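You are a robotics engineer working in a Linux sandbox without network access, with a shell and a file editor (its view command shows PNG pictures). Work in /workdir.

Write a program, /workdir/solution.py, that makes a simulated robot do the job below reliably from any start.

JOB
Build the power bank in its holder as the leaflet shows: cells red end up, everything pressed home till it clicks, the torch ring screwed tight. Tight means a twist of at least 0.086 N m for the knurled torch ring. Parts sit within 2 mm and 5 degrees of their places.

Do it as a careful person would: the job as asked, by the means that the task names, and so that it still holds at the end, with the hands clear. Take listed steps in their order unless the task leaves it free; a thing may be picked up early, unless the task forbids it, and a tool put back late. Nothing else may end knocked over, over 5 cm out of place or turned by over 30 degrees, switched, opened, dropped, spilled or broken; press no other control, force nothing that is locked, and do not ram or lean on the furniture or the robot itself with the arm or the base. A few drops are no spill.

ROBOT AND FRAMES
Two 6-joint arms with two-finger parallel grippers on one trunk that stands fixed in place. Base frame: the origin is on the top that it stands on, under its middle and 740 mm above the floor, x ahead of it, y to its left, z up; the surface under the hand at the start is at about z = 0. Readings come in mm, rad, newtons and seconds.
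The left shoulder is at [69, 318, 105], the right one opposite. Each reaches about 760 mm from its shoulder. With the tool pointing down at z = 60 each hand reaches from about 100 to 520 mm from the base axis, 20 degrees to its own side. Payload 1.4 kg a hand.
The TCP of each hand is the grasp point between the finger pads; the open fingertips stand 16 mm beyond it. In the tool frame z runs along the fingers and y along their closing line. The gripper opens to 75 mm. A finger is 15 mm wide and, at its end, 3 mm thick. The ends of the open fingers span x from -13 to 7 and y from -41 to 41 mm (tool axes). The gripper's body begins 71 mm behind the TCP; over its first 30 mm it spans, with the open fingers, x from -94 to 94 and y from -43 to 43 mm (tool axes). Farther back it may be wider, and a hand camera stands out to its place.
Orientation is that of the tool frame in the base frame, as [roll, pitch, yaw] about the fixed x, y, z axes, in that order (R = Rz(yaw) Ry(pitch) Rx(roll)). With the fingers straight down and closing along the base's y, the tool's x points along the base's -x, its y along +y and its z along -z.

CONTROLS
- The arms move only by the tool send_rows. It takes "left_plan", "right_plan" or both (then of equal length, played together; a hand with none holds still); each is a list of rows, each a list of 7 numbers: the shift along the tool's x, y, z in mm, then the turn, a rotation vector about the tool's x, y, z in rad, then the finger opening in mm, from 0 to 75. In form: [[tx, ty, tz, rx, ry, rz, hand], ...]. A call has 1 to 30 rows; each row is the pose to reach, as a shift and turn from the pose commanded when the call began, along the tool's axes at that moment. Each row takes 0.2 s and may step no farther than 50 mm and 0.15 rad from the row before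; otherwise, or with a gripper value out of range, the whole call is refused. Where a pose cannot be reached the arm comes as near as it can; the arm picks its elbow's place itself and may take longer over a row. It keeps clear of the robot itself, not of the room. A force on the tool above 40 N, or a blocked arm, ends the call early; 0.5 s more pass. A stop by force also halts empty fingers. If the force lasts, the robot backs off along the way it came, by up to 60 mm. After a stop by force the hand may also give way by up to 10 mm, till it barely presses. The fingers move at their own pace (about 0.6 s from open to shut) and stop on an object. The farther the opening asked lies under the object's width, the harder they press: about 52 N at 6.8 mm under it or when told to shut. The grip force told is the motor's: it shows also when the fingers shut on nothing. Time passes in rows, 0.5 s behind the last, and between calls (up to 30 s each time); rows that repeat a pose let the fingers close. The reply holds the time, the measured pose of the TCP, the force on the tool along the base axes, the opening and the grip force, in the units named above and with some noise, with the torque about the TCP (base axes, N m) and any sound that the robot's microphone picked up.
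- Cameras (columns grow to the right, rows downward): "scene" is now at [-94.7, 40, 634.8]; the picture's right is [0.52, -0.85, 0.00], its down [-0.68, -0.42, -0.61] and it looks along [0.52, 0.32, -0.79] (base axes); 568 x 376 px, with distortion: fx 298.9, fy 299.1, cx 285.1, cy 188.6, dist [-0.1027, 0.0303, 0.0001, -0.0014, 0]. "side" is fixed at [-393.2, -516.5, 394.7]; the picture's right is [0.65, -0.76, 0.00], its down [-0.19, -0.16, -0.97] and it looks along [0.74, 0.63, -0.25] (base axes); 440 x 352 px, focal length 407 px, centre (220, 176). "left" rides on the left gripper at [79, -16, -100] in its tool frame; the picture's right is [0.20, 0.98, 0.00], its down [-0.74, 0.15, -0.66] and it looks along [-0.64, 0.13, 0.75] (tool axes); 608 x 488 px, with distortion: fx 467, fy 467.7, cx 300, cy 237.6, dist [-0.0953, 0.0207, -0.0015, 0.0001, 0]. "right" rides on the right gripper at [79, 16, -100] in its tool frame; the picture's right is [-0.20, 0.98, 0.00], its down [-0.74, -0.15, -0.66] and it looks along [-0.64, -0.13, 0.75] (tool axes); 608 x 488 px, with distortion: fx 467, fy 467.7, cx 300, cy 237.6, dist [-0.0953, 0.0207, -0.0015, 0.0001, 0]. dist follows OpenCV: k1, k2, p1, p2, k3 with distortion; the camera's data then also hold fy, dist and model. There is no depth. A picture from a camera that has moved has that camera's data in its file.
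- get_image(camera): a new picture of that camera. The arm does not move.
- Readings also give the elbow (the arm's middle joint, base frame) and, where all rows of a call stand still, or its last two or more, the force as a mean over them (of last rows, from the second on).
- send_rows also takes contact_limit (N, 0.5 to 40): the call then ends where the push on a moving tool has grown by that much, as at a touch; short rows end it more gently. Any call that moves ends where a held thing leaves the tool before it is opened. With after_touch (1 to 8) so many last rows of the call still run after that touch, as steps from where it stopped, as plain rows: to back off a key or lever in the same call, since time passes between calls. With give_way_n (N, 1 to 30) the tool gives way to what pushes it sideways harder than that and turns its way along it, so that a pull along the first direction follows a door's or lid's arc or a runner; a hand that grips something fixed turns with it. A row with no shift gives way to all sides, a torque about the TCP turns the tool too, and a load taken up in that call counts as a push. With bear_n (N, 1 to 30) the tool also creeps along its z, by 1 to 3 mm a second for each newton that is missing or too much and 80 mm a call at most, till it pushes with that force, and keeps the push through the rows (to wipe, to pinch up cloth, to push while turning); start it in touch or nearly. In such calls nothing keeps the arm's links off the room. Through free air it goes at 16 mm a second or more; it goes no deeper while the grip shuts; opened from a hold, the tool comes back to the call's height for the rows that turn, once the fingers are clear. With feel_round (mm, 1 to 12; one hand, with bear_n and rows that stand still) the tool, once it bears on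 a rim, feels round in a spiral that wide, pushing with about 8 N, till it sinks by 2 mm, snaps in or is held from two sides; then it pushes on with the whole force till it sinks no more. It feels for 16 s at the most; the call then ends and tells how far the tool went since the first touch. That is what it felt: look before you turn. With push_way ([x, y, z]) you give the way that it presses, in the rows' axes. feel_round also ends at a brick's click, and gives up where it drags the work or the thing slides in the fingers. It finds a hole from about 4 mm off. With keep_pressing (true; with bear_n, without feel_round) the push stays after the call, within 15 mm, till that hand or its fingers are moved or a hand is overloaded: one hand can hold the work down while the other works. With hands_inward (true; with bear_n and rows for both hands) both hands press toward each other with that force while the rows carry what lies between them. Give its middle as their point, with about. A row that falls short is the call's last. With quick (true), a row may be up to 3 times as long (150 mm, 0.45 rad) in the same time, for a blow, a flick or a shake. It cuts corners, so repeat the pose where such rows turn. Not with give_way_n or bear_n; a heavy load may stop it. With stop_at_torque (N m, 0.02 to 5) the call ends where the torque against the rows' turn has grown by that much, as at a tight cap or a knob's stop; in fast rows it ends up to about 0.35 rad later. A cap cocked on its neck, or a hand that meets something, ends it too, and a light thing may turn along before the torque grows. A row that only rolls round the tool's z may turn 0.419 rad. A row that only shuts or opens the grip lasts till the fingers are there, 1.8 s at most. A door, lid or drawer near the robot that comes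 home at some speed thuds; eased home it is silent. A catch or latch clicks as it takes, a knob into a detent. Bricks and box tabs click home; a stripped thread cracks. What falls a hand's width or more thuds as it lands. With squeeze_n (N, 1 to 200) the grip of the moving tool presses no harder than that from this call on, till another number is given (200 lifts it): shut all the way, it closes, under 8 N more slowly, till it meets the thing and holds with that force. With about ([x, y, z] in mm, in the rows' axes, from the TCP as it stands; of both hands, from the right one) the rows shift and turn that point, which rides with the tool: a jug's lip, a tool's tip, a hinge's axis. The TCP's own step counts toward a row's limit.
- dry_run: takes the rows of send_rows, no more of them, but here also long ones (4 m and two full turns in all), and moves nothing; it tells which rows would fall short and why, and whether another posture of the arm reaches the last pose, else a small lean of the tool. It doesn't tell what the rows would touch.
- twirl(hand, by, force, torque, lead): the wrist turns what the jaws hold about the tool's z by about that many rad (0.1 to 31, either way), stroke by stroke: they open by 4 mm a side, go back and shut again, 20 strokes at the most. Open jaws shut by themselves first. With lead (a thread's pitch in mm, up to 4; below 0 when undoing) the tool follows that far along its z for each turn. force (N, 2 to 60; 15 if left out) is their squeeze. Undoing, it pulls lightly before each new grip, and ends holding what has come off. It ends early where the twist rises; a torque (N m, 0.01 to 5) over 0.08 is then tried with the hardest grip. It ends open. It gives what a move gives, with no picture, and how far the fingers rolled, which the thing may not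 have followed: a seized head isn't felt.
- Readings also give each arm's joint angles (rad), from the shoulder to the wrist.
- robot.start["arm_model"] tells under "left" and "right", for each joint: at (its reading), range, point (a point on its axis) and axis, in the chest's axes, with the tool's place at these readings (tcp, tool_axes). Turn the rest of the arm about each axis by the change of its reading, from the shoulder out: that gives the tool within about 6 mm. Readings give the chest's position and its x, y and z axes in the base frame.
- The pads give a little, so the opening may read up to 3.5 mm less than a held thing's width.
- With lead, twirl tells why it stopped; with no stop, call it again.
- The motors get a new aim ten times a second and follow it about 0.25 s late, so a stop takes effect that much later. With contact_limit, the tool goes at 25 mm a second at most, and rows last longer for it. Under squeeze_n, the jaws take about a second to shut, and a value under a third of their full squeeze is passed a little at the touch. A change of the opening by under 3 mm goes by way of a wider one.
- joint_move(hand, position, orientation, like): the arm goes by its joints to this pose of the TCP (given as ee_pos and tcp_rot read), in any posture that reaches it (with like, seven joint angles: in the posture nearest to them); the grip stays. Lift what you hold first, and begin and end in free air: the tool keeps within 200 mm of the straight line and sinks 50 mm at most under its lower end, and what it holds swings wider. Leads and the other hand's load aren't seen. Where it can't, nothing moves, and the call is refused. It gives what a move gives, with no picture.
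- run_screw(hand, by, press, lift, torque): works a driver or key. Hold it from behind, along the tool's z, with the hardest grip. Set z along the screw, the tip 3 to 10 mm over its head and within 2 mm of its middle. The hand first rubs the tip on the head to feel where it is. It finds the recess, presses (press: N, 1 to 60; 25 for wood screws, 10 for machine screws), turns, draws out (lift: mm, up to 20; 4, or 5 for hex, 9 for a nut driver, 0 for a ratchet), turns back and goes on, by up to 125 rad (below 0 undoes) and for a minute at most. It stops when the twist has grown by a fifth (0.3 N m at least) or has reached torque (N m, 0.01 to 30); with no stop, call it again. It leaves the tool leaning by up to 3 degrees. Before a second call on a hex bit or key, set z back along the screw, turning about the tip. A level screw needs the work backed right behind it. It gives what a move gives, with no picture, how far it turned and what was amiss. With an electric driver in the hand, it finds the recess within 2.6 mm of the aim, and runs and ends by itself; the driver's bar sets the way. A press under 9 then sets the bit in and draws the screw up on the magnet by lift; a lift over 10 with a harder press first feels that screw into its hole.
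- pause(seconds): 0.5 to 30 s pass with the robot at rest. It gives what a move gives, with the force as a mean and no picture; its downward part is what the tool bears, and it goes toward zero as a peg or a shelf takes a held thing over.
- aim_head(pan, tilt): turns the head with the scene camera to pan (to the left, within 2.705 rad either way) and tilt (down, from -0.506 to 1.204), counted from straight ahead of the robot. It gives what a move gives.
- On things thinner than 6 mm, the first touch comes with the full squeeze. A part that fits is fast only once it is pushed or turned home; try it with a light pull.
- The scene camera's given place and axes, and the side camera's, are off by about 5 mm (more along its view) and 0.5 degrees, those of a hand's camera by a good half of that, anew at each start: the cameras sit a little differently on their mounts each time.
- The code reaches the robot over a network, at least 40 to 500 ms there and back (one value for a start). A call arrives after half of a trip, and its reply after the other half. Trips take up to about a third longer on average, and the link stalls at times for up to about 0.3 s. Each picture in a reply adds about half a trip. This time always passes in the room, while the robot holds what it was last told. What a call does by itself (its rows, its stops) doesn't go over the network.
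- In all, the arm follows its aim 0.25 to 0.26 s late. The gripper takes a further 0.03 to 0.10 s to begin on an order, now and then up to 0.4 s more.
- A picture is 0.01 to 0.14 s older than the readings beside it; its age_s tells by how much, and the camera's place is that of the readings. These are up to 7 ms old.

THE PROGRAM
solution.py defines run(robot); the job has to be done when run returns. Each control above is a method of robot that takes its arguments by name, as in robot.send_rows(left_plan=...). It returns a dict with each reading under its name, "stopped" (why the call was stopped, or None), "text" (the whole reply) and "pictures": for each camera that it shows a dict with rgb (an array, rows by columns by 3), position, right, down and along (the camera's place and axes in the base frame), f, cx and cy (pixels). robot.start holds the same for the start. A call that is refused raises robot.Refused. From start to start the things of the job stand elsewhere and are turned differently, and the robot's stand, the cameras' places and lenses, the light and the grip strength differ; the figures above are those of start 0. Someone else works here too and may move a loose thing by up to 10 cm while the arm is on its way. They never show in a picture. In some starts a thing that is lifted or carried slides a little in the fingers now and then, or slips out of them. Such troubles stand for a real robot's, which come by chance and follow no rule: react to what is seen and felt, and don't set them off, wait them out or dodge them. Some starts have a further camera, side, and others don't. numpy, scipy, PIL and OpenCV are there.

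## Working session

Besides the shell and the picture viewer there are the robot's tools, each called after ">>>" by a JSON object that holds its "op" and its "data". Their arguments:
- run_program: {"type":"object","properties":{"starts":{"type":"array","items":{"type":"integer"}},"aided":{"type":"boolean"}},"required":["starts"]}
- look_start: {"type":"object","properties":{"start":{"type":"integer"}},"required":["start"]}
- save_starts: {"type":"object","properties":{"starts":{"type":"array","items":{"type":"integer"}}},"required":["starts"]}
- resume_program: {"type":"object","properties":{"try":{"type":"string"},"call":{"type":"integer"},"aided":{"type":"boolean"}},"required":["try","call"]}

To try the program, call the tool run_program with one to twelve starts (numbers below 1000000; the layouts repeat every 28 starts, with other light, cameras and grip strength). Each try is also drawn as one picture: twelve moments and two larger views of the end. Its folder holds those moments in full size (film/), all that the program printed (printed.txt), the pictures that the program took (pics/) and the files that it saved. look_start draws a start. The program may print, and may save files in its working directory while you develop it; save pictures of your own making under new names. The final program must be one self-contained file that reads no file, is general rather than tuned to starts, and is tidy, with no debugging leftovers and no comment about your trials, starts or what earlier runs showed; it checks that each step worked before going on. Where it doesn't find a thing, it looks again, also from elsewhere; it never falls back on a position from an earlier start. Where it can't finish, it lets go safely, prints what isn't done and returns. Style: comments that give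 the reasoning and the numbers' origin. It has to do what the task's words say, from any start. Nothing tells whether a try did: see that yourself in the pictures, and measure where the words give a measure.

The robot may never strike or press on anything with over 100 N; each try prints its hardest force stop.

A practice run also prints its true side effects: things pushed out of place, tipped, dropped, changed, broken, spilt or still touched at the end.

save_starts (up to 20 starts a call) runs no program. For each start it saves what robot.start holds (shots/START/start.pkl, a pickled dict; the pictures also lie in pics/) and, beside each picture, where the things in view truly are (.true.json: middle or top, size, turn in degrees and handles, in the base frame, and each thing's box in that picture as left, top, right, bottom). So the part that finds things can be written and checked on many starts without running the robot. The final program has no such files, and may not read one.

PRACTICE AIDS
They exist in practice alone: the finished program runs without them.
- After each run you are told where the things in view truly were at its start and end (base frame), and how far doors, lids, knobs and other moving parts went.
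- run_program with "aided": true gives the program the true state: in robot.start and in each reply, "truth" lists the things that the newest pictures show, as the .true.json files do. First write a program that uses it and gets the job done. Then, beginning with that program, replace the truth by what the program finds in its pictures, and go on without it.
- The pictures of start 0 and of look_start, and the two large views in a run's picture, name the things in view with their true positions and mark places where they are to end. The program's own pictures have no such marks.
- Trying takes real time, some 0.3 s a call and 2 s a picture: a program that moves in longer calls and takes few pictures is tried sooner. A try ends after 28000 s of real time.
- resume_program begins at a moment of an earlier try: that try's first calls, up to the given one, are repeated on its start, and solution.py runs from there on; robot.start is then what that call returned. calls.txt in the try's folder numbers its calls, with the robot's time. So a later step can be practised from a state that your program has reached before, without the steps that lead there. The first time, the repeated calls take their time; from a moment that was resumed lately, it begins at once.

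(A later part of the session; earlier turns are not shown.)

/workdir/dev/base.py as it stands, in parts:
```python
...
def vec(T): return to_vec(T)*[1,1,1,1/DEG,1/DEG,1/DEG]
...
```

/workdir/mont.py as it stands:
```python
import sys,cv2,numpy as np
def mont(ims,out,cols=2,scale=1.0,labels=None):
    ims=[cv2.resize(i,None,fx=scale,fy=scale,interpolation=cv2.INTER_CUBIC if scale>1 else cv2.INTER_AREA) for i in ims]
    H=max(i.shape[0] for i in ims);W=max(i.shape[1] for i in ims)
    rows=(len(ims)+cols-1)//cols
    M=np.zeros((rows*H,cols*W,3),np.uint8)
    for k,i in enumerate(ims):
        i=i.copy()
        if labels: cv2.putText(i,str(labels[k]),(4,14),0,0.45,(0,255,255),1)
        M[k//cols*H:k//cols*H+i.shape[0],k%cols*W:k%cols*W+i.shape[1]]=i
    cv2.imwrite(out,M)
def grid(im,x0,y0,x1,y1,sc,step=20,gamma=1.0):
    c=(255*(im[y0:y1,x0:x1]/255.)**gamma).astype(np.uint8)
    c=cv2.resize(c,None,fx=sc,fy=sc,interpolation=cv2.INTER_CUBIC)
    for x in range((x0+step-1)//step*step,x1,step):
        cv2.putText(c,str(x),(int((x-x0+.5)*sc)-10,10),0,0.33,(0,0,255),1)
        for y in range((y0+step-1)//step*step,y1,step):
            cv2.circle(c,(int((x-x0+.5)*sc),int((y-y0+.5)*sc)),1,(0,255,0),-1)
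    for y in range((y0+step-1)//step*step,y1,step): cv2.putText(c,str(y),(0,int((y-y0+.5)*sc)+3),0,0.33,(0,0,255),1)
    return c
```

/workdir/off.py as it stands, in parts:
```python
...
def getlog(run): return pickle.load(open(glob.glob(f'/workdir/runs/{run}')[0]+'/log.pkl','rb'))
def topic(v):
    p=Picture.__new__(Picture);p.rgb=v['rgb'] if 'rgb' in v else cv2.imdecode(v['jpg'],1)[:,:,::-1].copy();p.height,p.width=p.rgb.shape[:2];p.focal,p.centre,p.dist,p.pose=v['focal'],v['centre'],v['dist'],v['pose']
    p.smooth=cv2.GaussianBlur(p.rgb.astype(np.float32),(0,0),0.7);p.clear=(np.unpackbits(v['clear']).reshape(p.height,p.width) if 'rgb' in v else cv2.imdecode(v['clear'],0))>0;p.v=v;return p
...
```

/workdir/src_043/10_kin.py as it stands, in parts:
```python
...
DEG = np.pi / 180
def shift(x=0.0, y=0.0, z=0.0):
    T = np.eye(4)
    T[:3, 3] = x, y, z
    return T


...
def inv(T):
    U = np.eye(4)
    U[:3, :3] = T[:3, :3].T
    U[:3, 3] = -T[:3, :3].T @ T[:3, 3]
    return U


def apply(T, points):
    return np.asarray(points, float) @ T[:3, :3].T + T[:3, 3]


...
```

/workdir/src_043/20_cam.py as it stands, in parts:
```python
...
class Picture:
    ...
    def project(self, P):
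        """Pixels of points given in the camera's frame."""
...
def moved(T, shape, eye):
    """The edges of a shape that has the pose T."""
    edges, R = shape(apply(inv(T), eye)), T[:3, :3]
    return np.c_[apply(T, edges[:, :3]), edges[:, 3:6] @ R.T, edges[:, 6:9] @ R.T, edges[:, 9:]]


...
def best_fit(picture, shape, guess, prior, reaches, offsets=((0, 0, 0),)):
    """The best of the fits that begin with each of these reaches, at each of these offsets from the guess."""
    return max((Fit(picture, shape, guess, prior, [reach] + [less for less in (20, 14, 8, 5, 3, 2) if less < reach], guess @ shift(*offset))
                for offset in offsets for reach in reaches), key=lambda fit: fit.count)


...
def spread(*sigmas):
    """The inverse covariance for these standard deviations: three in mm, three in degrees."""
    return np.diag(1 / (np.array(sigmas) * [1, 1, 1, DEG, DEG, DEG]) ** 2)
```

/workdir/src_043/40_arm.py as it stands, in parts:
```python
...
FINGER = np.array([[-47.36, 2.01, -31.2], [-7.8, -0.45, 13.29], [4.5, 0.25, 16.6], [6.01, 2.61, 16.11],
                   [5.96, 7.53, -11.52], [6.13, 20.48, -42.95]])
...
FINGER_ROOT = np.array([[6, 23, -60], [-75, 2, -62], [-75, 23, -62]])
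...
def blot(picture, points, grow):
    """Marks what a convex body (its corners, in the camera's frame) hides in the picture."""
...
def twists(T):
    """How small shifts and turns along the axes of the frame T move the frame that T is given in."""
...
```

```bash
cd /workdir && grep -l "snap, snap" runs/*/log.txt; grep -E "heard|===|pushed|pressed" runs/032_start38/log.txt | head -14 | cut -c1-120; python - <<'E'
from off import *
for run,h,a,b in (('032_start38','left',135,140),('044_start73','left',538,543),('044_start73','left',566,572),('044_start74','right',766,772),('044_start74','right',1011,1016),('044_start74','right',1146,1152),('044_start74','right',1173,1178)):
    try: L,V=getlog(run)
    except Exception as e: print(run,e);continue
    print(run)
    for l in L:
        if a<l[0]<=b and l[1]=='send_rows': r=l[3];print(' ',l[0],r['clock'],r[h+'_ee_pos'],np.array(r[h+'_tcp_rot'])/DEG,r[h+'_grip_width'],r[h+'_ft_force'],r[h+'_wrist_torque'],r.get('heard'))
E
```

```text
runs/032_start38/log.txt
=== blue contact plate t 150.6 call 89
=== grey cell spacer t 197.4 call 117
   # 138 send_rows {'heard': 'snap'}
 pushed 12 [0.11 0.12 0.56 0.5  0.6  0.04] True
   # 139 send_rows {'heard': 'pop'}
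=== cell t 243.6 call 142
   # 167 send_rows {'heard': 'snap, snap'}
 pushed 16 [-0.22  0.25 -0.28  0.6  -0.46  0.03] True
=== cell t 289.6 call 168
   # 189 send_rows {'heard': 'snap'}
 pushed 16 [-0.24  0.43 -1.1   1.06 -0.    0.23] True
=== cell t 330.8 call 190
   # 210 send_rows {'heard': 'snap'}
 pushed 16 [ 0.15 -0.74 -1.36  0.5   0.12  0.52] True
032_start38
  136 233.1 [317.2, 330.7, 38.2] [179.62  -1.78 -87.43] 42.9 [-1.7, -0.4, 1.1] [0.02, 0.01, 0.02] None
  137 235.8 [317.2, 331.1, 36.4] [179.51  -1.6  -87.49] 42.9 [0.0, 0.0, 2.1] [0.02, 0.01, 0.01] None
  138 238.6 [317.2, 331.0, 35.2] [179.68  -1.6  -87.49] 42.9 [-1.9, -0.7, 2.3] [0.15, -0.14, -0.03] snap
  139 239.7 [318.6, 331.2, 35.3] [179.91  -1.49 -87.49] 56.0 [-0.5, -0.9, 0.9] [-0.04, -0.02, 0.0] pop
044_start73
  539 817.6 [312.6, 436.7, 74.3] [177.5   -9.68  94.31] 52.4 [-1.1, -0.2, -0.6] [0.02, -0.02, 0.02] None
  540 819.2 [312.5, 436.5, 67.0] [178.88  -9.45  94.08] 52.4 [-3.9, -0.7, -0.3] [-0.02, -0.07, -0.06] None
  541 821.8 [312.7, 437.2, 66.0] [178.71  -9.63  94.42] 52.4 [-2.2, -1.6, 0.6] [0.11, -0.16, -0.04] snap, pop
  542 822.8 [312.8, 436.5, 65.3] [178.76  -9.51  94.31] 65.1 [-2.6, -0.7, -0.4] [0.08, 0.02, 0.02] None
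044_start73
  567 856.5 [319.2, 436.1, 121.8] [-177.73    0.23  -85.71] 51.6 [-0.6, -0.4, -0.8] [-0.03, 0.04, -0.01] None
  568 858.1 [319.9, 437.0, 121.7] [-177.5     0.29  -85.6 ] 51.6 [-1.1, -1.7, -1.1] [0.05, 0.02, -0.01] None
  569 859.9 [319.5, 437.1, 113.6] [-178.99   -0.57  -85.6 ] 51.6 [-2.2, -1.7, -0.6] [0.04, 0.01, -0.02] None
  570 862.5 [320.3, 436.6, 112.3] [-178.99   -0.4   -85.83] 51.6 [1.2, 2.0, 2.1] [0.18, -0.16, 0.06] snap
  571 863.4 [320.2, 437.0, 112.2] [-178.99   -0.4   -85.71] 65.5 [1.4, 0.1, 0.7] [-0.02, 0.04, 0.01] None
044_start74
  767 1245.8 [251.3, -300.9, 510.1] [ 0.4  74.89  0.11] 74.9 [0.1, 0.5, 0.8] [0.01, 0.03, -0.03] None
  768 1247.5 [251.3, -300.9, 510.1] [ 0.4  74.89  0.11] 74.9 [-0.2, -0.2, -0.2] [0.01, 0.04, 0.04] None
  769 1250.2 [251.3, -300.9, 510.1] [ 0.4  74.89  0.11] 74.9 [-0.1, -0.1, 0.1] [-0.03, 0.03, 0.02] snap
  770 1253.0 [251.3, -300.9, 510.1] [ 0.4  74.89  0.11] 74.9 [-0.1, -1.0, 1.3] [-0.04, -0.02, 0.0] pop
  771 1254.1 [251.3, -300.9, 510.1] [ 0.4  74.89  0.11] 74.9 [-0.4, -0.3, 0.5] [-0.01, 0.03, 0.04] None
044_start74
  1012 1669.2 [315.5, -72.0, 72.8] [178.88  11.57 -89.5 ] 52.6 [1.7, 0.9, 0.9] [-0.2, 0.05, -0.01] None
  1014 1671.3 [315.4, -71.4, 72.2] [178.71  11.29 -89.5 ] 52.6 [-0.1, 1.0, 3.4] [-0.27, 0.0, -0.02] pop
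  1015 1674.0 [315.3, -71.3, 72.3] [178.71  11.29 -89.5 ] 52.6 [-0.1, -0.4, 1.4] [-0.17, -0.09, -0.01] None
  1016 1675.8 [315.5, -71.6, 72.6] [178.71  11.4  -89.61] 52.6 [-1.5, -1.6, -1.5] [-0.09, -0.12, 0.08] None
044_start74
  1147 1890.4 [316.8, -71.2, 75.6] [-179.79   10.89  -88.98] 52.4 [0.3, 0.3, -1.4] [0.01, 0.03, 0.01] None
  1148 1892.2 [312.4, -71.2, 75.5] [178.93  11.12 -89.09] 52.4 [0.7, -0.5, -1.2] [0.05, 0.05, -0.02] None
  1149 1893.9 [313.1, -71.0, 71.4] [178.53  10.71 -89.21] 52.4 [-1.3, -1.6, 0.4] [-0.05, -0.06, 0.03] snap
  1150 1896.6 [313.9, -70.1, 65.0] [179.16  10.71 -88.92] 52.4 [-3.1, -4.6, -4.2] [0.07, -0.01, -0.05] snap, pop
  1151 1898.9 [314.9, -70.9, 65.4] [179.39  10.71 -89.09] 65.7 [-0.2, -0.1, 0.4] [0.0, -0.01, 0.01] None
044_start74
  1174 1937.0 [314.9, -71.0, 121.8] [179.11   0.63 -89.21] 51.9 [5.3, 5.6, 1.9] [-0.12, 0.04, -0.05] None
  1175 1938.7 [314.9, -70.5, 112.8] [178.02  -0.52 -89.09] 51.9 [-0.3, -1.6, 0.3] [-0.04, 0.06, 0.01] None
  1176 1941.5 [315.7, -70.0, 111.3] [177.9   -0.17 -89.21] 51.9 [1.0, 0.2, 1.0] [0.11, -0.1, 0.03] snap
  1177 1942.6 [315.5, -69.5, 111.2] [178.02  -0.23 -89.09] 65.1 [0.5, 1.3, 1.5] [-0.04, 0.03, 0.02] None
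```

```bash
cd /workdir && sed -n '/=== sleeve/,/=== cover/p' runs/044_start76/log.txt | cut -c1-110 | head -48; python -c "
from off import *
V=getlog('044_start76')[1]
print([(i,v['n']) for i,v in enumerate(V) if v['tag']=='sleeve'])
"
```

```text
=== sleeve t 944.0 call 580
 inspect True [ 495.52 -400.28    0.94   -0.17    1.18   22.95] moved [0.05 1.46 0.1 ] things 6
 grip 2.3 right [  1.48   0.    35.78   0.   -10.     0.  ] 75.0 q [-12.79  41.87 -27.21 -22.77   7.58  35.84]
 close 1.0 58 [-1.21 -0.92 -0.48 -0.3  -0.46 -0.03]
 lined 1 [ 0.83 -0.36 -0.18]
 at [ 0.74  0.66  0.42 -0.15  0.1  -0.16]
 held 0.94 81 [ 1.44 -0.12  0.27 -0.12 -0.16 -0.08] 52.6
 held 0.9 78 [ 0.08  0.   -0.02 -0.02  0.12 -0.03] 52.6
 fix 0.9 53 [-1.01 -0.06 -0.07 -0.1   0.82  0.23] sd [0.29 0.24 0.57]
 held 0.9 78 [ 0.27 -0.08 -0.13 -0.04 -0.    0.1 ] 52.6
 fix 0.0 0 [0. 0. 0. 0. 0. 0.] sd [0.83 0.93 0.76]
 lined 0 [ 0.25  0.05 -0.19]
 entered [-0.46  0.83 -5.67  0.67  0.64  0.19] False
 fix 0.0 0 [0. 0. 0. 0. 0. 0.] sd [0.83 0.93 0.76]
 lined 4 [-0.83 -0.82  0.02]
 entered [ 0.85 -1.08  0.73 -0.32  0.   -0.02] False
 MISSED
 fix 0.0 0 [0. 0. 0. 0. 0. 0.] sd [0.83 0.93 0.76]
 lined 2 [-0.21 -0.04 -0.12]
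 entered [ 0.01  0.21  0.42  0.08 -0.04  0.1 ] False
 MISSED
 fix 0.0 0 [0. 0. 0. 0. 0. 0.] sd [0.83 0.93 0.76]
 lined 3 [-0.4  -0.49 -0.04]
 entered [ 0.46 -0.42  0.08 -0.33 -0.49  0.04] False
 MISSED
 fix 0.0 0 [0. 0. 0. 0. 0. 0.] sd [0.83 0.93 0.76]
 lined 3 [-0.31 -0.35  0.03]
 entered [-0.    0.34  0.55 -0.   -0.24 -0.05] False
 MISSED
 fix 0.0 0 [0. 0. 0. 0. 0. 0.] sd [0.83 0.93 0.76]
 lined 4 [ 0.12 -1.08 -0.03]
 entered [ 0.58  0.47  0.12 -0.14 -0.56  0.11] False
 MISSED
 fix 0.0 0 [0. 0. 0. 0. 0. 0.] sd [0.83 0.93 0.76]
 lined 4 [ 0.08 -0.63  0.07]
 entered [-0.33 -0.03  0.59 -0.17 -0.2  -0.03] False
 MISSED
 fix 0.0 0 [0. 0. 0. 0. 0. 0.] sd [0.83 0.93 0.76]
 lined 4 [-0.05 -1.14 -0.11]
 entered [ 0.04  0.2   0.44 -0.03 -0.23 -0.04] False
 MISSED
 fix 0.0 0 [0. 0. 0. 0. 0. 0.] sd [0.83 0.93 0.76]
 lined 4 [-0.06 -1.29 -0.05]
 entered [ 0.19 -0.43  0.48 -0.26 -0.39  0.05] False
 MISSED
 fix 0.0 0 [0. 0. 0. 0. 0. 0.] sd [0.83 0.93 0.76]
 lined 4 [-0.79 -1.61 -0.2 ]
 entered [ 0.06 -1.06  0.04 -0.23 -0.47  0.07] False
[(166, 584), (167, 588), (168, 593), (169, 596), (171, 600), (185, 720), (187, 729), (188, 733), (189, 739), (190, 742), (192, 746), (196, 763)]
```

```bash
cd /workdir && python - <<'E'
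from off import *
ims=[];lab=[]
for run in ('044_start76','044_start57','044_start74','044_start77'):
    V=getlog(run)[1]
    s=[i for i,v in enumerate(V) if v['tag']=='fix' and v['built'] and v['built'][-1][0]=='board' and 50<v['width']<55]
    for i in s[:3]:
        p=topic(V[i]);im=p.rgb[:,:,::-1].copy();ims.append(cv2.resize(im[::-1,::-1],None,fx=.75,fy=.75));lab.append(f"{run[-2:]} {i} #{V[i]['n']}")
mont([ims[i] for i in (0,3,6,9,1,4,7,10,2,5,8,11)],'v/a.png',4,1,[lab[i] for i in (0,3,6,9,1,4,7,10,2,5,8,11)])
E
```

```text
(no output)
```

View /workdir/v/a.png

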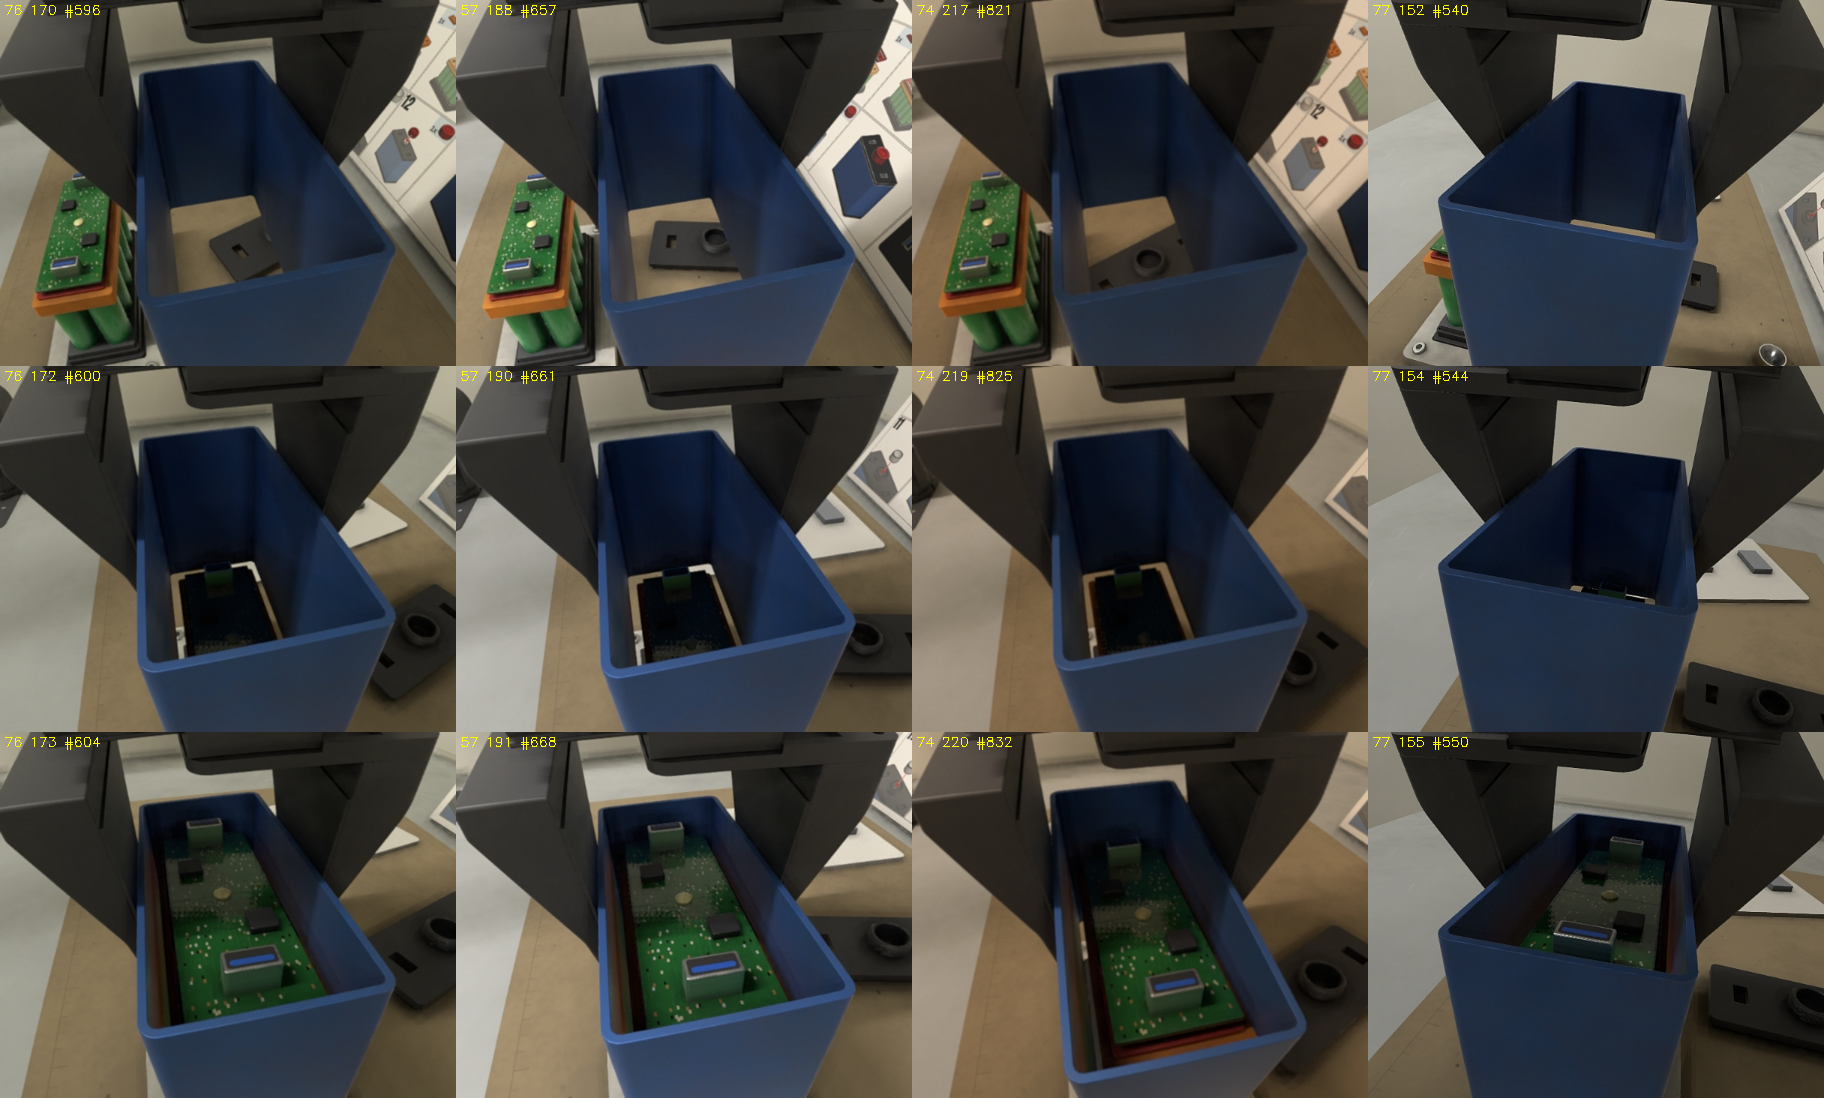

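```bash
cd /workdir && sed -n '/^def box_outline/,/^$/p;/^class Fit/,/^def best_fit/p' src/20_cam.py | cut -c1-200; cat > t23.py <<'E'
from off import *
import re
for run in ('038_start13','038_start16','038_start6','041_start41','044_start57','044_start67','044_start70','044_start73','044_start74','044_start76','044_start77','044_start83'):
    L,V=getlog(run)
    i=[i for i,v in enumerate(V) if v['tag']=='board' and V[i-1]['tag']=='fix' and V[i-1]['n']==v['n']][-1]
    p=topic(V[i]);H=V[i-1]['fit'];B=inv(H)@V[i]['fit'];place=V[i-1]['built'][-1][1]
    f=best_fit(p,board_edges,H@place,spread(2,2,.1,.3,.3,2),(5,))
    B2=inv(H)@f.pose
    print(run,'board',vec(inv(place)@B),'flat',vec(inv(place)@B2),round(f.share,2))
    held=None;k=0
    for j in range(i+1,len(V)):
        v=V[j]
        if v['tag']=='sleeve' and 50<v['width']<55: held=v['fit'];k=0
        if v['tag']=='fix' and v['built'][-1][0]=='board' and 50<v['width']<55 and V[j-1]['n']!=v['n']:
            k+=1
            nxt=V[j+1]['tag']=='fix' and 50<V[j+1]['width']<55
            if k>1 and nxt: continue
            p=topic(v);p.clear[:]=True;p.clear[405:]=False
            for side in ((1,1,1),(1,-1,1)):
                c=(np.vstack([FINGER,FINGER_ROOT])+(0,v['width']/2,0))*side
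                for piece in ([0,1,2,3,4],[0,4,5,6,7,8]): blot(p,apply(inv(v['mount']),c[piece]),4)
            J=twists(shift(z=-12)@v['mount']@held)
            s=best_fit(p,sleeve_outline,held,J.T@spread(3,.3,2,1.5,2,.5)@J,(4,14,30),[(0,0,0),(0,0,-10),(0,0,-20)])
            m=np.zeros(p.clear.shape,np.uint8)
            cv2.fillConvexPoly(m,cv2.convexHull(np.int32(p.project(apply(s.pose,[(x,y,80) for x in(-54,54) for y in(-23,23)])))),1)
            p.clear&=m>0
            g=v['fit']
            f=best_fit(p,lambda e:moved(B2,board_edges,e),g,spread(2,2,1.5,.3,.3,.4),(4,10,20))
            print('   #',v['n'],'held',round(s.share,2),s.count,vec(inv(held)@s.pose),'| board',round(f.share,2),f.count,'corr',-vec(inv(g)@f.pose))
E
python t23.py
```

```text
def box_outline(eye, length, width, low, high, corner, colour):
    """The outline of a box as the eye sees it: the foot of the near sides and the top of the far ones."""
    edges = []
    for a, b, out, count in sides(length, width, corner):
        z = low if (eye[:2] - a) @ out > 0 else high
        if z is not None:
            edges.append(line((*a, z), (*b, z), (*out, 0), colour, count))
    return edges

class Fit:
    """A thing's pose in the camera's frame, as its edges in one picture give it.

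    shape(eye) lists the edges; prior is the inverse covariance of the guess, in the thing's axes.
    info is the same for what the picture alone tells, share the part of the edge points in sight that fit."""

    def __init__(self, picture, shape, guess, prior, reaches=(8, 5, 3, 2), start=None):
        T = guess if start is None else start
        self.share, self.count, self.info, self.pull = 0.0, 0, np.zeros((6, 6)), np.zeros(6)
        for reach in reaches:
            points, normal, place, in_sight = find_edges(picture, shape(inv(T)[:3, 3]), T, reach)
            if len(points) < 6:
                self.share, self.count = 0.0, 0
                break
            for width in (reach, 0.7 * reach, 0.5 * reach, 0.5 * reach):
                P = apply(T, points)
                uv = picture.project(P)
                miss = place - (uv * normal).sum(1)
                # What a millimetre along each of the thing's axes does to the point, across its edge.
                slope = np.stack([((picture.project(P + 0.01 * T[:3, k]) - uv) * normal).sum(1) * 100
                                  for k in range(3)], 1)
                J = np.c_[slope, np.cross(points, slope)]
                weight = np.clip(1 - (miss / (width + 0.3)) ** 2, 0, 1) ** 2 / EDGE_NOISE ** 2
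                self.info, self.pull = (J.T * weight) @ J, J.T @ (weight * miss)
                step = np.linalg.solve(self.info + prior, self.pull + prior @ to_vec(inv(T) @ guess))
                self.pull = self.pull - self.info @ step
                T = T @ from_vec(step)
            fits = abs(miss) < 0.9
            self.count, self.share = int(fits.sum()), fits.sum() / in_sight
            self.points, self.normal, self.place = points[fits], normal[fits], place[fits]
        self.pose = T


def best_fit(picture, shape, guess, prior, reaches, offsets=((0, 0, 0),)):
038_start13 board [-0.09 -0.32 -0.44 -0.9  -0.72 -0.22] flat [-0.42 -0.31 -0.06 -0.2  -0.19 -0.15] 0.88
   # 1094 held 0.86 55 [-0.28 -0.44  0.51 -0.09  0.31 -0.47] | board 0.46 37 corr [-0.38 -0.49  0.74  0.11 -0.39 -0.24]
   # 1104 held 0.77 50 [ 0.24 -0.21  0.28 -0.32 -0.21  0.  ] | board 0.6 50 corr [-0.1  -0.54  0.63  0.08 -0.56 -0.16]
038_start16 board [-0.16 -0.14 -0.28 -0.35  0.48 -0.25] flat [-0.08 -0.16 -0.06 -0.18 -0.03 -0.27] 0.87
   # 666 held 0.85 22 [-0.45 -0.7  -0.28 -0.85  0.5   0.46] | board 0.67 61 corr [-0.33 -0.29  0.69  0.08  0.1   0.22]
038_start6 board [-0.77 -0.04  0.58  0.36  1.13 -0.21] flat [-0.34 -0.09  0.03 -0.04  0.43 -0.23] 0.87
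   # 631 held 0.93 25 [ 0.07 -0.03  0.16 -0.05 -0.23  0.02] | board 0.71 65 corr [-0.73 -0.78 -0.23 -0.43  0.17 -0.22]
041_start41 board [-0.38 -0.15 -0.12 -0.54  0.23 -0.07] flat [-0.3  -0.13 -0.03 -0.16 -0.18 -0.09] 0.85
   # 600 held 0.91 52 [-0.05  0.07  0.07 -0.07  0.21  0.06] | board 0.52 45 corr [ 0.68  0.09  0.74  0.09 -0.29  0.05]
   # 684 held 0.82 47 [-0.01 -0.28  0.46 -0.74  0.21  0.14] | board 0.55 46 corr [ 1.04 -0.03  0.44  0.11 -0.43 -0.28]
   # 730 held 0.96 26 [-0.1   0.39 -0.12  0.34  0.25  0.01] | board 0.71 72 corr [ 1.68 -0.62  1.42 -0.28 -0.18  0.01]
044_start57 board [-0.58 -0.05  0.23  0.64  0.98 -0.21] flat [-0.16 -0.14 -0.03  0.06 -0.04 -0.09] 0.79
   # 668 held 0.98 44 [-0.35 -0.32  0.08 -0.24  0.03 -0.07] | board 0.72 64 corr [ 0.52 -0.69 -0.45 -0.05 -0.14  0.17]
   # 749 held 1.0 45 [-0.19 -0.28  0.06 -0.19 -0.1  -0.11] | board 0.68 59 corr [ 0.77 -0.08 -0.44  0.01  0.07  0.14]
044_start67 board [-0.29 -0.03 -0.27  0.54  0.45  0.08] flat [-0.24 -0.1  -0.03  0.02 -0.04 -0.02] 0.86
   # 813 held 0.81 22 [ 0.1   0.1   0.08  0.07 -0.1   0.  ] | board 0.66 67 corr [-1.07  0.35  0.69  0.14 -0.05  0.01]
044_start70 board [-0.53 -0.12  0.06  0.91  0.66  0.66] flat [-0.3  -0.18  0.01  0.05  0.06  0.59] 0.83
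   # 673 held 0.96 22 [ 0.17 -0.04  0.17 -0.04 -0.18  0.04] | board 0.68 70 corr [-2.08  0.62  0.35  0.22  0.25 -0.09]
   # 683 held 1.0 22 [ 0.1   0.09  0.08  0.09 -0.15 -0.01] | board 0.7 73 corr [-1.05  0.5   0.32  0.18  0.3   0.2 ]
044_start73 board [ 0.3  -0.09 -0.38 -1.41 -0.77 -0.05] flat [-0.07 -0.06 -0.06 -0.32 -0.22  0.05] 0.83
   # 537 held 0.96 23 [-0.62 -0.04 -0.19 -0.06  0.5   0.14] | board 0.74 75 corr [-0.18 -0.69 -0.13 -0.21 -0.19 -0.27]
044_start74 board [ 0.04  0.16 -0.81 -1.57 -0.72 -0.05] flat [-0.7   0.08 -0.13 -0.49 -0.1   0.03] 0.83
   # 832 held 0.77 24 [ 6.9  -0.28  0.24 -0.23 -8.57 -0.11] | board 0.57 59 corr [-0.83 -1.08  3.12  0.17  0.42 -0.03]
   # 942 held 0.86 30 [ 3.77 -0.16  0.41 -0.04 -4.71 -0.08] | board 0.57 59 corr [-0.06 -1.15  2.77  0.28 -0.12  0.31]
   # 996 held 0.98 44 [ 1.36 -0.07 -5.99 -0.   -1.72 -0.24] | board 0.61 56 corr [ 0.41 -1.36  1.12 -0.11  0.19  0.15]
   # 1091 held 0.96 44 [ 0.59  0.01 -5.9   0.06 -0.86 -0.26] | board 0.61 63 corr [ 0.04  0.03  1.16  0.59 -0.59  0.43]
   # 1143 held 0.9 43 [-0.28  0.11 -0.08  0.08  0.25 -0.02] | board 0.53 47 corr [-0.66 -1.36  0.55  0.07 -0.1   0.18]
044_start76 board [-0.32 -0.07  0.06  1.13  0.78 -0.14] flat [-0.04 -0.14 -0.05  0.14  0.03 -0.1 ] 0.88
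   # 604 held 1.0 45 [-0.27 -0.29  0.05 -0.23  0.04 -0.03] | board 0.6 53 corr [-1.6  -0.82  0.09 -0.05  0.08 -0.02]
   # 706 held 1.0 43 [-0.11 -0.45  0.02 -0.35 -0.22 -0.03] | board 0.61 54 corr [ 0.79  0.52  0.12 -0.17  0.03  0.2 ]
   # 755 held 0.96 45 [ 0.02 -0.16 -0.04 -0.19  0.3  -0.11] | board 0.56 49 corr [ 0.12 -0.06  0.72 -0.15 -0.19 -0.12]
044_start77 board [-0.82 -0.14  0.29 -0.91  1.06 -0.08] flat [-0.51 -0.06 -0.01 -0.17  0.48 -0.1 ] 0.83
   # 550 held 0.78 38 [-0.72 -0.4   0.24 -0.18  0.24  0.3 ] | board 0.45 38 corr [ 2.3   0.57  0.74 -0.03 -0.62  0.07]
044_start83 board [-0.52 -0.17  0.47  0.58  0.95  0.01] flat [-0.01 -0.27  0.01  0.04  0.03  0.11] 0.83
   # 585 held 0.92 45 [-0.18  0.16  0.05  0.1  -0.07  0.1 ] | board 0.53 39 corr [ 0.47  0.55 -0.05  0.03 -0.31 -0.08]
```

```bash
cd /workdir && for s in 038_start13 038_start16 038_start6 041_start41 044_start57 044_start67 044_start70 044_start73 044_start74 044_start76 044_start77 044_start83; do echo -n "$s: "; sed -n '/=== orange/,/=== red/p' runs/$s/log.txt | grep -E "measure cell|drag|measure orange" | head -34 | sed -E 's/ measure cell ([0-9.]+) \[ *(-?[0-9.]+) +(-?[0-9.]+).*/\2,\3/; s/measure orange cell spacer/O/; s/  +/ /g' | tr '\n' ' '; echo; done;  for s in runs/038_* runs/041_* runs/044_*; do echo -n "${s:5}:$(grep -o "snap" $s/log.txt | wc -l) "; done; grep -h "drag" runs/*/log.txt | head -20
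```

```text
038_start13: 0.03,1.47 -0.16,1.3 0.3,-0.87 0.08,-0.64 -0.28,-1.9 0.35,0.77 0.37,-0.25 0.23,-0.41 0.55,-0.55 2.56,-3.03  drag [-3. -2.59 0. ] [-3. -2.59 0. ]  drag [-3. -2.59 0. ] [-1.16 -2.18 0. ]  drag [-3. -2.59 0. ] [-0.69 -0.84 0. ]  drag [-3. -2.59 0. ] [ 0.46 -0.56 0. ]  drag [-1.9 0.26 -0. ] [-1.9 0.26 -0. ]  drag [-1.9 0.26 -0. ] [-0.97 -1.8 0. ]  drag [-1.9 0.26 -0. ] [-0.64 -1.34 0. ]  drag [-1.9 0.26 -0. ] [-0.52 -1.1 0. ]  drag [-1.47 0.01 -0. ] [-1.47 0.01 -0. ]  drag [-1.47 0.01 -0. ] [-0.84 -0.74 0. ]  drag [-1.47 0.01 -0. ] [-0.3 -0.36 0. ]  drag [-1.3 -0.17 -0. ] [-1.3 -0.17 -0. ]  drag [-1.3 -0.17 -0. ] [-0.57 -1.11 0. ]  drag [-1.3 -0.17 -0. ] [-0.28 -1.04 0. ]  drag [-1.3 -0.17 -0. ] [-0.43 -0.59 0. ]  drag [-1.3 -0.17 -0. ] [-0.46 -1. 0. ]  drag [-1.3 -0.17 -0. ] [-0.72 -0.44 0. ] -1.12,1.01 1.76,-1.56 0.8,-1.12 0.71,-0.89 0.4,-1.13 -0.61,1.01 0.89,-0.55 
038_start16: 0.46,-0.34 0.56,-0.55 0.01,-0.13 0.56,-5.37 0.01,0.63 0.93,-0.47 0.38,0.06 0.89,-0.32 0.7,0.06 0.94,-1.04  drag [-5.37 -0.52 -0. ] [-5.37 -0.52 -0. ]  drag [-5.37 -0.52 -0. ] [-1.71 0.04 0. ]  drag [-5.37 -0.52 -0. ] [ 0.35 -0.07 0. ]  drag [-1.04 -0.93 -0. ] [-1.04 -0.93 -0. ]  drag [-1.04 -0.93 -0. ] [-0.63 -0.49 0. ]  drag [-1.04 -0.93 -0. ] [0.36 0.43 0. ] 0.36,-0.16 0.45,-0.38 -0.03,0.04 -0.38,0.58 0.09,0.45 0.78,-0.34 0.25,0.19 0.69,-0.17 0.6,0.19 -0.54,0.83  O 1.0 [ 0.09 -0.48 0.24 0.07 0.34 0.18] [([215.0, 330.0, 78.0], 90.0, 0)] 
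038_start6: 0.5,-2.75 0.23,-0.21 0.05,-0.02 -0.02,0. 0.28,0.12 -0.12,-0.08 0.04,-0.04 0.59,-0.1 -0.09,0.57 -0.14,0.53  drag [-2.75 -0.5 0. ] [-2.75 -0.5 0. ]  drag [-2.75 -0.5 0. ] [ 0.79 -0.85 0. ] 0.04,0.32 0.22,-0.23 0.09,-0.05 -0.02,-0. 0.3,0.11 -0.07,-0.11 0.09,-0.04 0.64,-0.1 -0.06,0.6 -0.12,0.53  O 1.0 [-0.21 0.21 0.15 0.2 0.28 0.08] [([315.0, -70.0, 78.0], -90.0, 0)] 
041_start41: 0.46,0.09 1.26,0.6 0.98,0.14 -0.01,0.33 0.61,0.46 1.21,0.67 0.45,0.27 0.82,0.44 0.71,0.3 0.5,-0.04  O 1.0 [-0.06 -0.33 0.3 0.3 0.28 -0.03] [([315.0, 430.0, 78.0], -90.0, 0)] 
044_start57: -0.06,-1.22 -0.2,-0.55 0.19,0.11 -0.13,0.26 0.13,1.09 -0.12,0.15 1.17,-0.67 0.38,-0.65 -0.02,0.81 -0.05,0.21  O 1.0 [ 0.05 -0.34 0.24 0.2 0.29 -0.21] [] 
044_start67: 0.19,0.07 0.3,0.21 0.23,0.26 0.27,0.13 -0.25,0.29 0.65,-0.15 0.49,0.14 0.15,0.17 0.56,0.33 0.11,0.62  O 0.99 [ 0.14 -0.15 0.12 0.14 0.16 -0.29] [] 
044_start70: 0.42,-0.2 0.69,-0.03 0.94,0.06 0.8,-0.55 0.53,-0.22 0.65,-0.08 0.87,-0.01 0.71,-0.15 0.95,0.54 0.73,-0.72  O 1.0 [ 0.21 -0.48 0.41 0.29 0.29 -0.16] [] 
044_start73: -0.05,0.4 0.07,-0.15 0.14,0.06 0.22,0.1 0.29,0.18 -0.16,0.13 -0.01,0.23 0.07,0.08 0.04,0.12 0.11,0.2  O 1.0 [-0.54 -0.32 0.35 0.24 0.38 -0.27] [] 
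044_start74: 0.55,-0.54 0.2,-0.24 0.17,-0.04 1.07,-5.96 0.,0.14 -0.06,-0.32 0.1,-0.3 0.15,-0.48 0.56,-0.83 0.35,-0.02  drag [-5.96 -1.06 0. ] [-5.96 -1.06 0. ]  drag [-5.96 -1.06 0. ] [ 0.18 -0.59 0. ] 0.6,-0.32 0.24,-0.03 0.27,0.18 0.42,0.5 0.08,0.33 -0.05,-0.13 0.13,-0.1 0.17,-0.28 0.64,-0.66 0.42,0.17 0.96,-0.15 0.73,0.09 0.74,0.35 0.97,0.62 0.69,0.43 0.27,0.05 0.53,0.03 0.64,-0.15 1.12,-0.58 0.98,0.24  O 1.0 [ 0.12 -0.08 -0.01 0.06 0.26 0.41] [] 
044_start76: 1.16,-0.73 0.83,-0.73 0.63,-0.55 0.6,-0.57 0.56,-0.11 0.51,-0.62 0.62,-0.63 0.85,-0.59 0.65,-0.5 0.61,-0.63  O 1.0 [-0.05 -0.13 0.46 0.2 0.45 0.1 ] [] 
044_start77: 1.09,-0.52 1.05,-0.89 0.81,-0.42 1.2,-0.73 1.02,-0.14 1.35,-0.07 0.77,-0.2 1.07,-0.26 1.11,-0.59 0.74,0.38  O 1.0 [ 0.27 -0.36 0.1 0.24 0. -0.12] [] 
044_start83: 0.66,0.46 -0.7,-0.03 -0.2,0.32 -0.49,0.06 -0.61,-0.11 -0.69,0.09 -0.6,-0.22 -0.44,-0.28 -0.57,-0.25 -0.6,-0.3  O 1.0 [-1.12 -0.08 0.82 0.43 0.38 -0.11] [] 
038_start13:15 038_start16:15 038_start6:15 041_start26:12 041_start41:15 041_start5:12 044_start57:15 044_start58:0 044_start64:10 044_start67:15 044_start70:15 044_start73:15 044_start74:16 044_start76:15 044_start77:15 044_start78:11 044_start79:6 044_start83:15   drag [-1.51 -0.3   0.  ] [-1.51 -0.3   0.  ]
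  drag [-1.51 -0.3   0.  ] [-0.14 -1.07  0.  ]
  drag [1.54 0.2  0.  ] [1.54 0.2  0.  ]
  drag [1.54 0.2  0.  ] [0.1  0.12 0.  ]
  drag [-1.66 -0.19 -0.  ] [-1.66 -0.19 -0.  ]
  drag [-1.66 -0.19 -0.  ] [-0.23  0.26 -0.  ]
  drag [ 2.12 -0.71  0.  ] [ 2.12 -0.71  0.  ]
  drag [ 2.12 -0.71  0.  ] [-1.13 -0.55  0.  ]
  drag [-1.8   0.28 -0.  ] [-1.8   0.28 -0.  ]
  drag [-1.8   0.28 -0.  ] [ 2.66 -0.09  0.  ]
  drag [-1.62 -0.56 -0.  ] [-1.62 -0.56 -0.  ]
  drag [-1.62 -0.56 -0.  ] [ 2.4   1.37 -0.  ]
  drag [ 1.14 -0.38 -0.  ] [ 1.14 -0.38 -0.  ]
  drag [ 1.14 -0.38 -0.  ] [-1.11  0.89  0.  ]
  drag [-1.21  0.54  0.  ] [-1.21  0.54  0.  ]
  drag [-1.21  0.54  0.  ] [0.76 0.63 0.  ]
  drag [-3.   -2.59  0.  ] [-3.   -2.59  0.  ]
  drag [-3.   -2.59  0.  ] [-1.16 -2.18  0.  ]
  drag [-3.   -2.59  0.  ] [-0.69 -0.84  0.  ]
  drag [-3.   -2.59  0.  ] [ 0.46 -0.56  0.  ]
```

```bash
cd /workdir && sed -n '/make way lying/,$p' runs/044_start64/log.txt | grep -v "lined\|  down" | cut -c1-330 | head -34; echo; grep -B7 -m1 "robot itself" runs/044_start67/log.txt | cut -c1-330
```

```text
 make way lying cell
  examine 1 1 [481.82 291.63   9.  ]
  examine 1 2 [482.81 292.06   7.05]
  examine 1 3 [482.74 291.82   6.64]
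 examined lying cell 1.0 [482.74 291.82   6.64] [482.74 291.82   0.     0.     0.    12.03] []
 grip 0.2 left [0.  0.  2.5 0.  0.  0. ] 34.0 q [ -0.09  47.77 -28.86 -18.63  -0.9    6.61]
 at [-0.54 -0.33 -0.18 -0.03  0.1  -0.06]
 put down [ 0.57  0.9   1.11  0.32 -0.12  0.19] [215.72 330.85   0.     0.     0.    90.  ] []
  examine 1 1 [213.69 329.68   9.  ]
  examine 1 2 [213.31 329.51   9.6 ]
  examine 1 3 [213.28 329.42   9.46]
 examined lying cell 1.0 [213.28 329.42   9.46] [213.28 329.42   0.46   0.     0.    89.75] []
 grip 5.8 left [-8.05  0.    8.47  0.   40.    0.  ] 34.0 q [ 47.75  14.94  43.08 -25.73 -26.33  29.1 ]
 at [ 0.67 -1.04  0.02  0.01  0.21 -0.05]
   # 471 dry_run {'left hand would fall short': "row 22 (row 22: the arm would meet the robot's body; short by 7.0 mm and 0.0 rad; no clear posture reaches the last pose from here; it does with the tool turned by [-0.175, 0.017, -0.192] rad about the base axes)"}
   # 472 dry_run {'left hand would fall short': "row 22 (row 22: the arm would meet the robot's body; short by 8.0 mm and 0.0 rad; no clear posture reaches the last pose from here; it does with the tool turned by [-0.175, 0.017, -0.192] rad about the base axes)"}
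TROUBLE the robot itself is in the way [('persist', 2265), ('put_in', 2165), ('fetch', 1966), ('stand_up', 1951), ('put_down', 1839), ('travel', 1320)]
 put down [-0.51 -1.24  0.89 -0.01  0.49  0.34] [215.72 330.85   0.     0.     0.    90.  ] []
  examine 1 1 [219.25 330.44   9.  ]
  examine 1 2 [218.68 329.85  10.69]
  examine 1 3 [219.39 330.07   9.4 ]
 examined lying cell 1.0 [219.39 330.07   9.4 ] [219.39 330.07   0.4    0.     0.    89.97] []
 grip 5.8 left [-8.05  0.    8.47  0.   40.    0.  ] 34.0 q [ 46.84  15.57  42.14 -25.89 -26.92  30.16]
 at [ 0.22 -1.24 -0.61 -0.03 -0.14  0.12]
   # 502 dry_run {'left hand would fall short': "row 22 (row 22: the arm would meet the robot's body; short by 7.0 mm and 0.0 rad; no clear posture reaches the last pose from here; it does with the tool turned by [-0.175, 0.017, -0.192] rad about the base axes)"}
   # 503 dry_run {'left hand would fall short': "row 22 (row 22: the arm would meet the robot's body; short by 6.0 mm and 0.0 rad; no clear posture reaches the last pose from here; it does with the tool turned by [-0.175, 0.017, -0.192] rad about the base axes)"}
TROUBLE the robot itself is in the way [('persist', 2265), ('put_in', 2165), ('fetch', 1966), ('stand_up', 1951), ('put_down', 1839), ('travel', 1320)]
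 put down [-1.63 -0.87  0.36  0.06  0.31  0.17] [215.72 330.85   0.     0.     0.    90.  ] []
  examine 1 1 [218.13 329.91   9.  ]
  examine 1 2 [217.93 329.7    9.6 ]
  examine 1 3 [217.92 329.56   9.01]
 examined lying cell 1.0 [217.92 329.56   9.01] [217.92 329.56   0.01   0.     0.    90.25] []
 grip 5.8 left [-8.05  0.    8.47  0.   40.    0.  ] 34.0 q [ 47.15  15.31  42.62 -26.1  -26.91  30.14]
 at [-0.03 -0.08 -0.06  0.13 -0.07 -0.15]

  examine 1 3 [220.05 133.44  18.72]
 examined lying cell 1.0 [220.05 133.44  18.72] [222.67 133.13  10.12  -1.03 -17.06  -6.88] []
 grip 5.8 left [-8.05  0.    8.47  0.   40.    0.  ] 34.0 q [-36.47  19.48  20.91 -24.35  -9.98  28.62]
 lined 0 [0.2  0.63 0.12]
 at [ 0.17 -0.59  0.37 -0.07 -0.06  0.1 ]
   # 447 dry_run {'left hand would fall short': "row 22 (row 22: the arm would meet the robot's body; short by 5.0 mm and 0.0 rad; no clear posture reaches the last pose from here; it does with the tool turned by [-0.175, 0.0, -0.209] rad about the base axes)"}
   # 448 dry_run {'left hand would fall short': "row 22 (row 22: the arm would meet the robot's body; short by 5.0 mm and 0.0 rad; no clear posture reaches the last pose from here; it does with the tool turned by [-0.175, 0.0, -0.209] rad about the base axes)"}
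TROUBLE the robot itself is in the way [('persist', 2265), ('put_in', 2165), ('fetch', 1966), ('stand_up', 1951), ('put_down', 1839), ('travel', 1320)]
```

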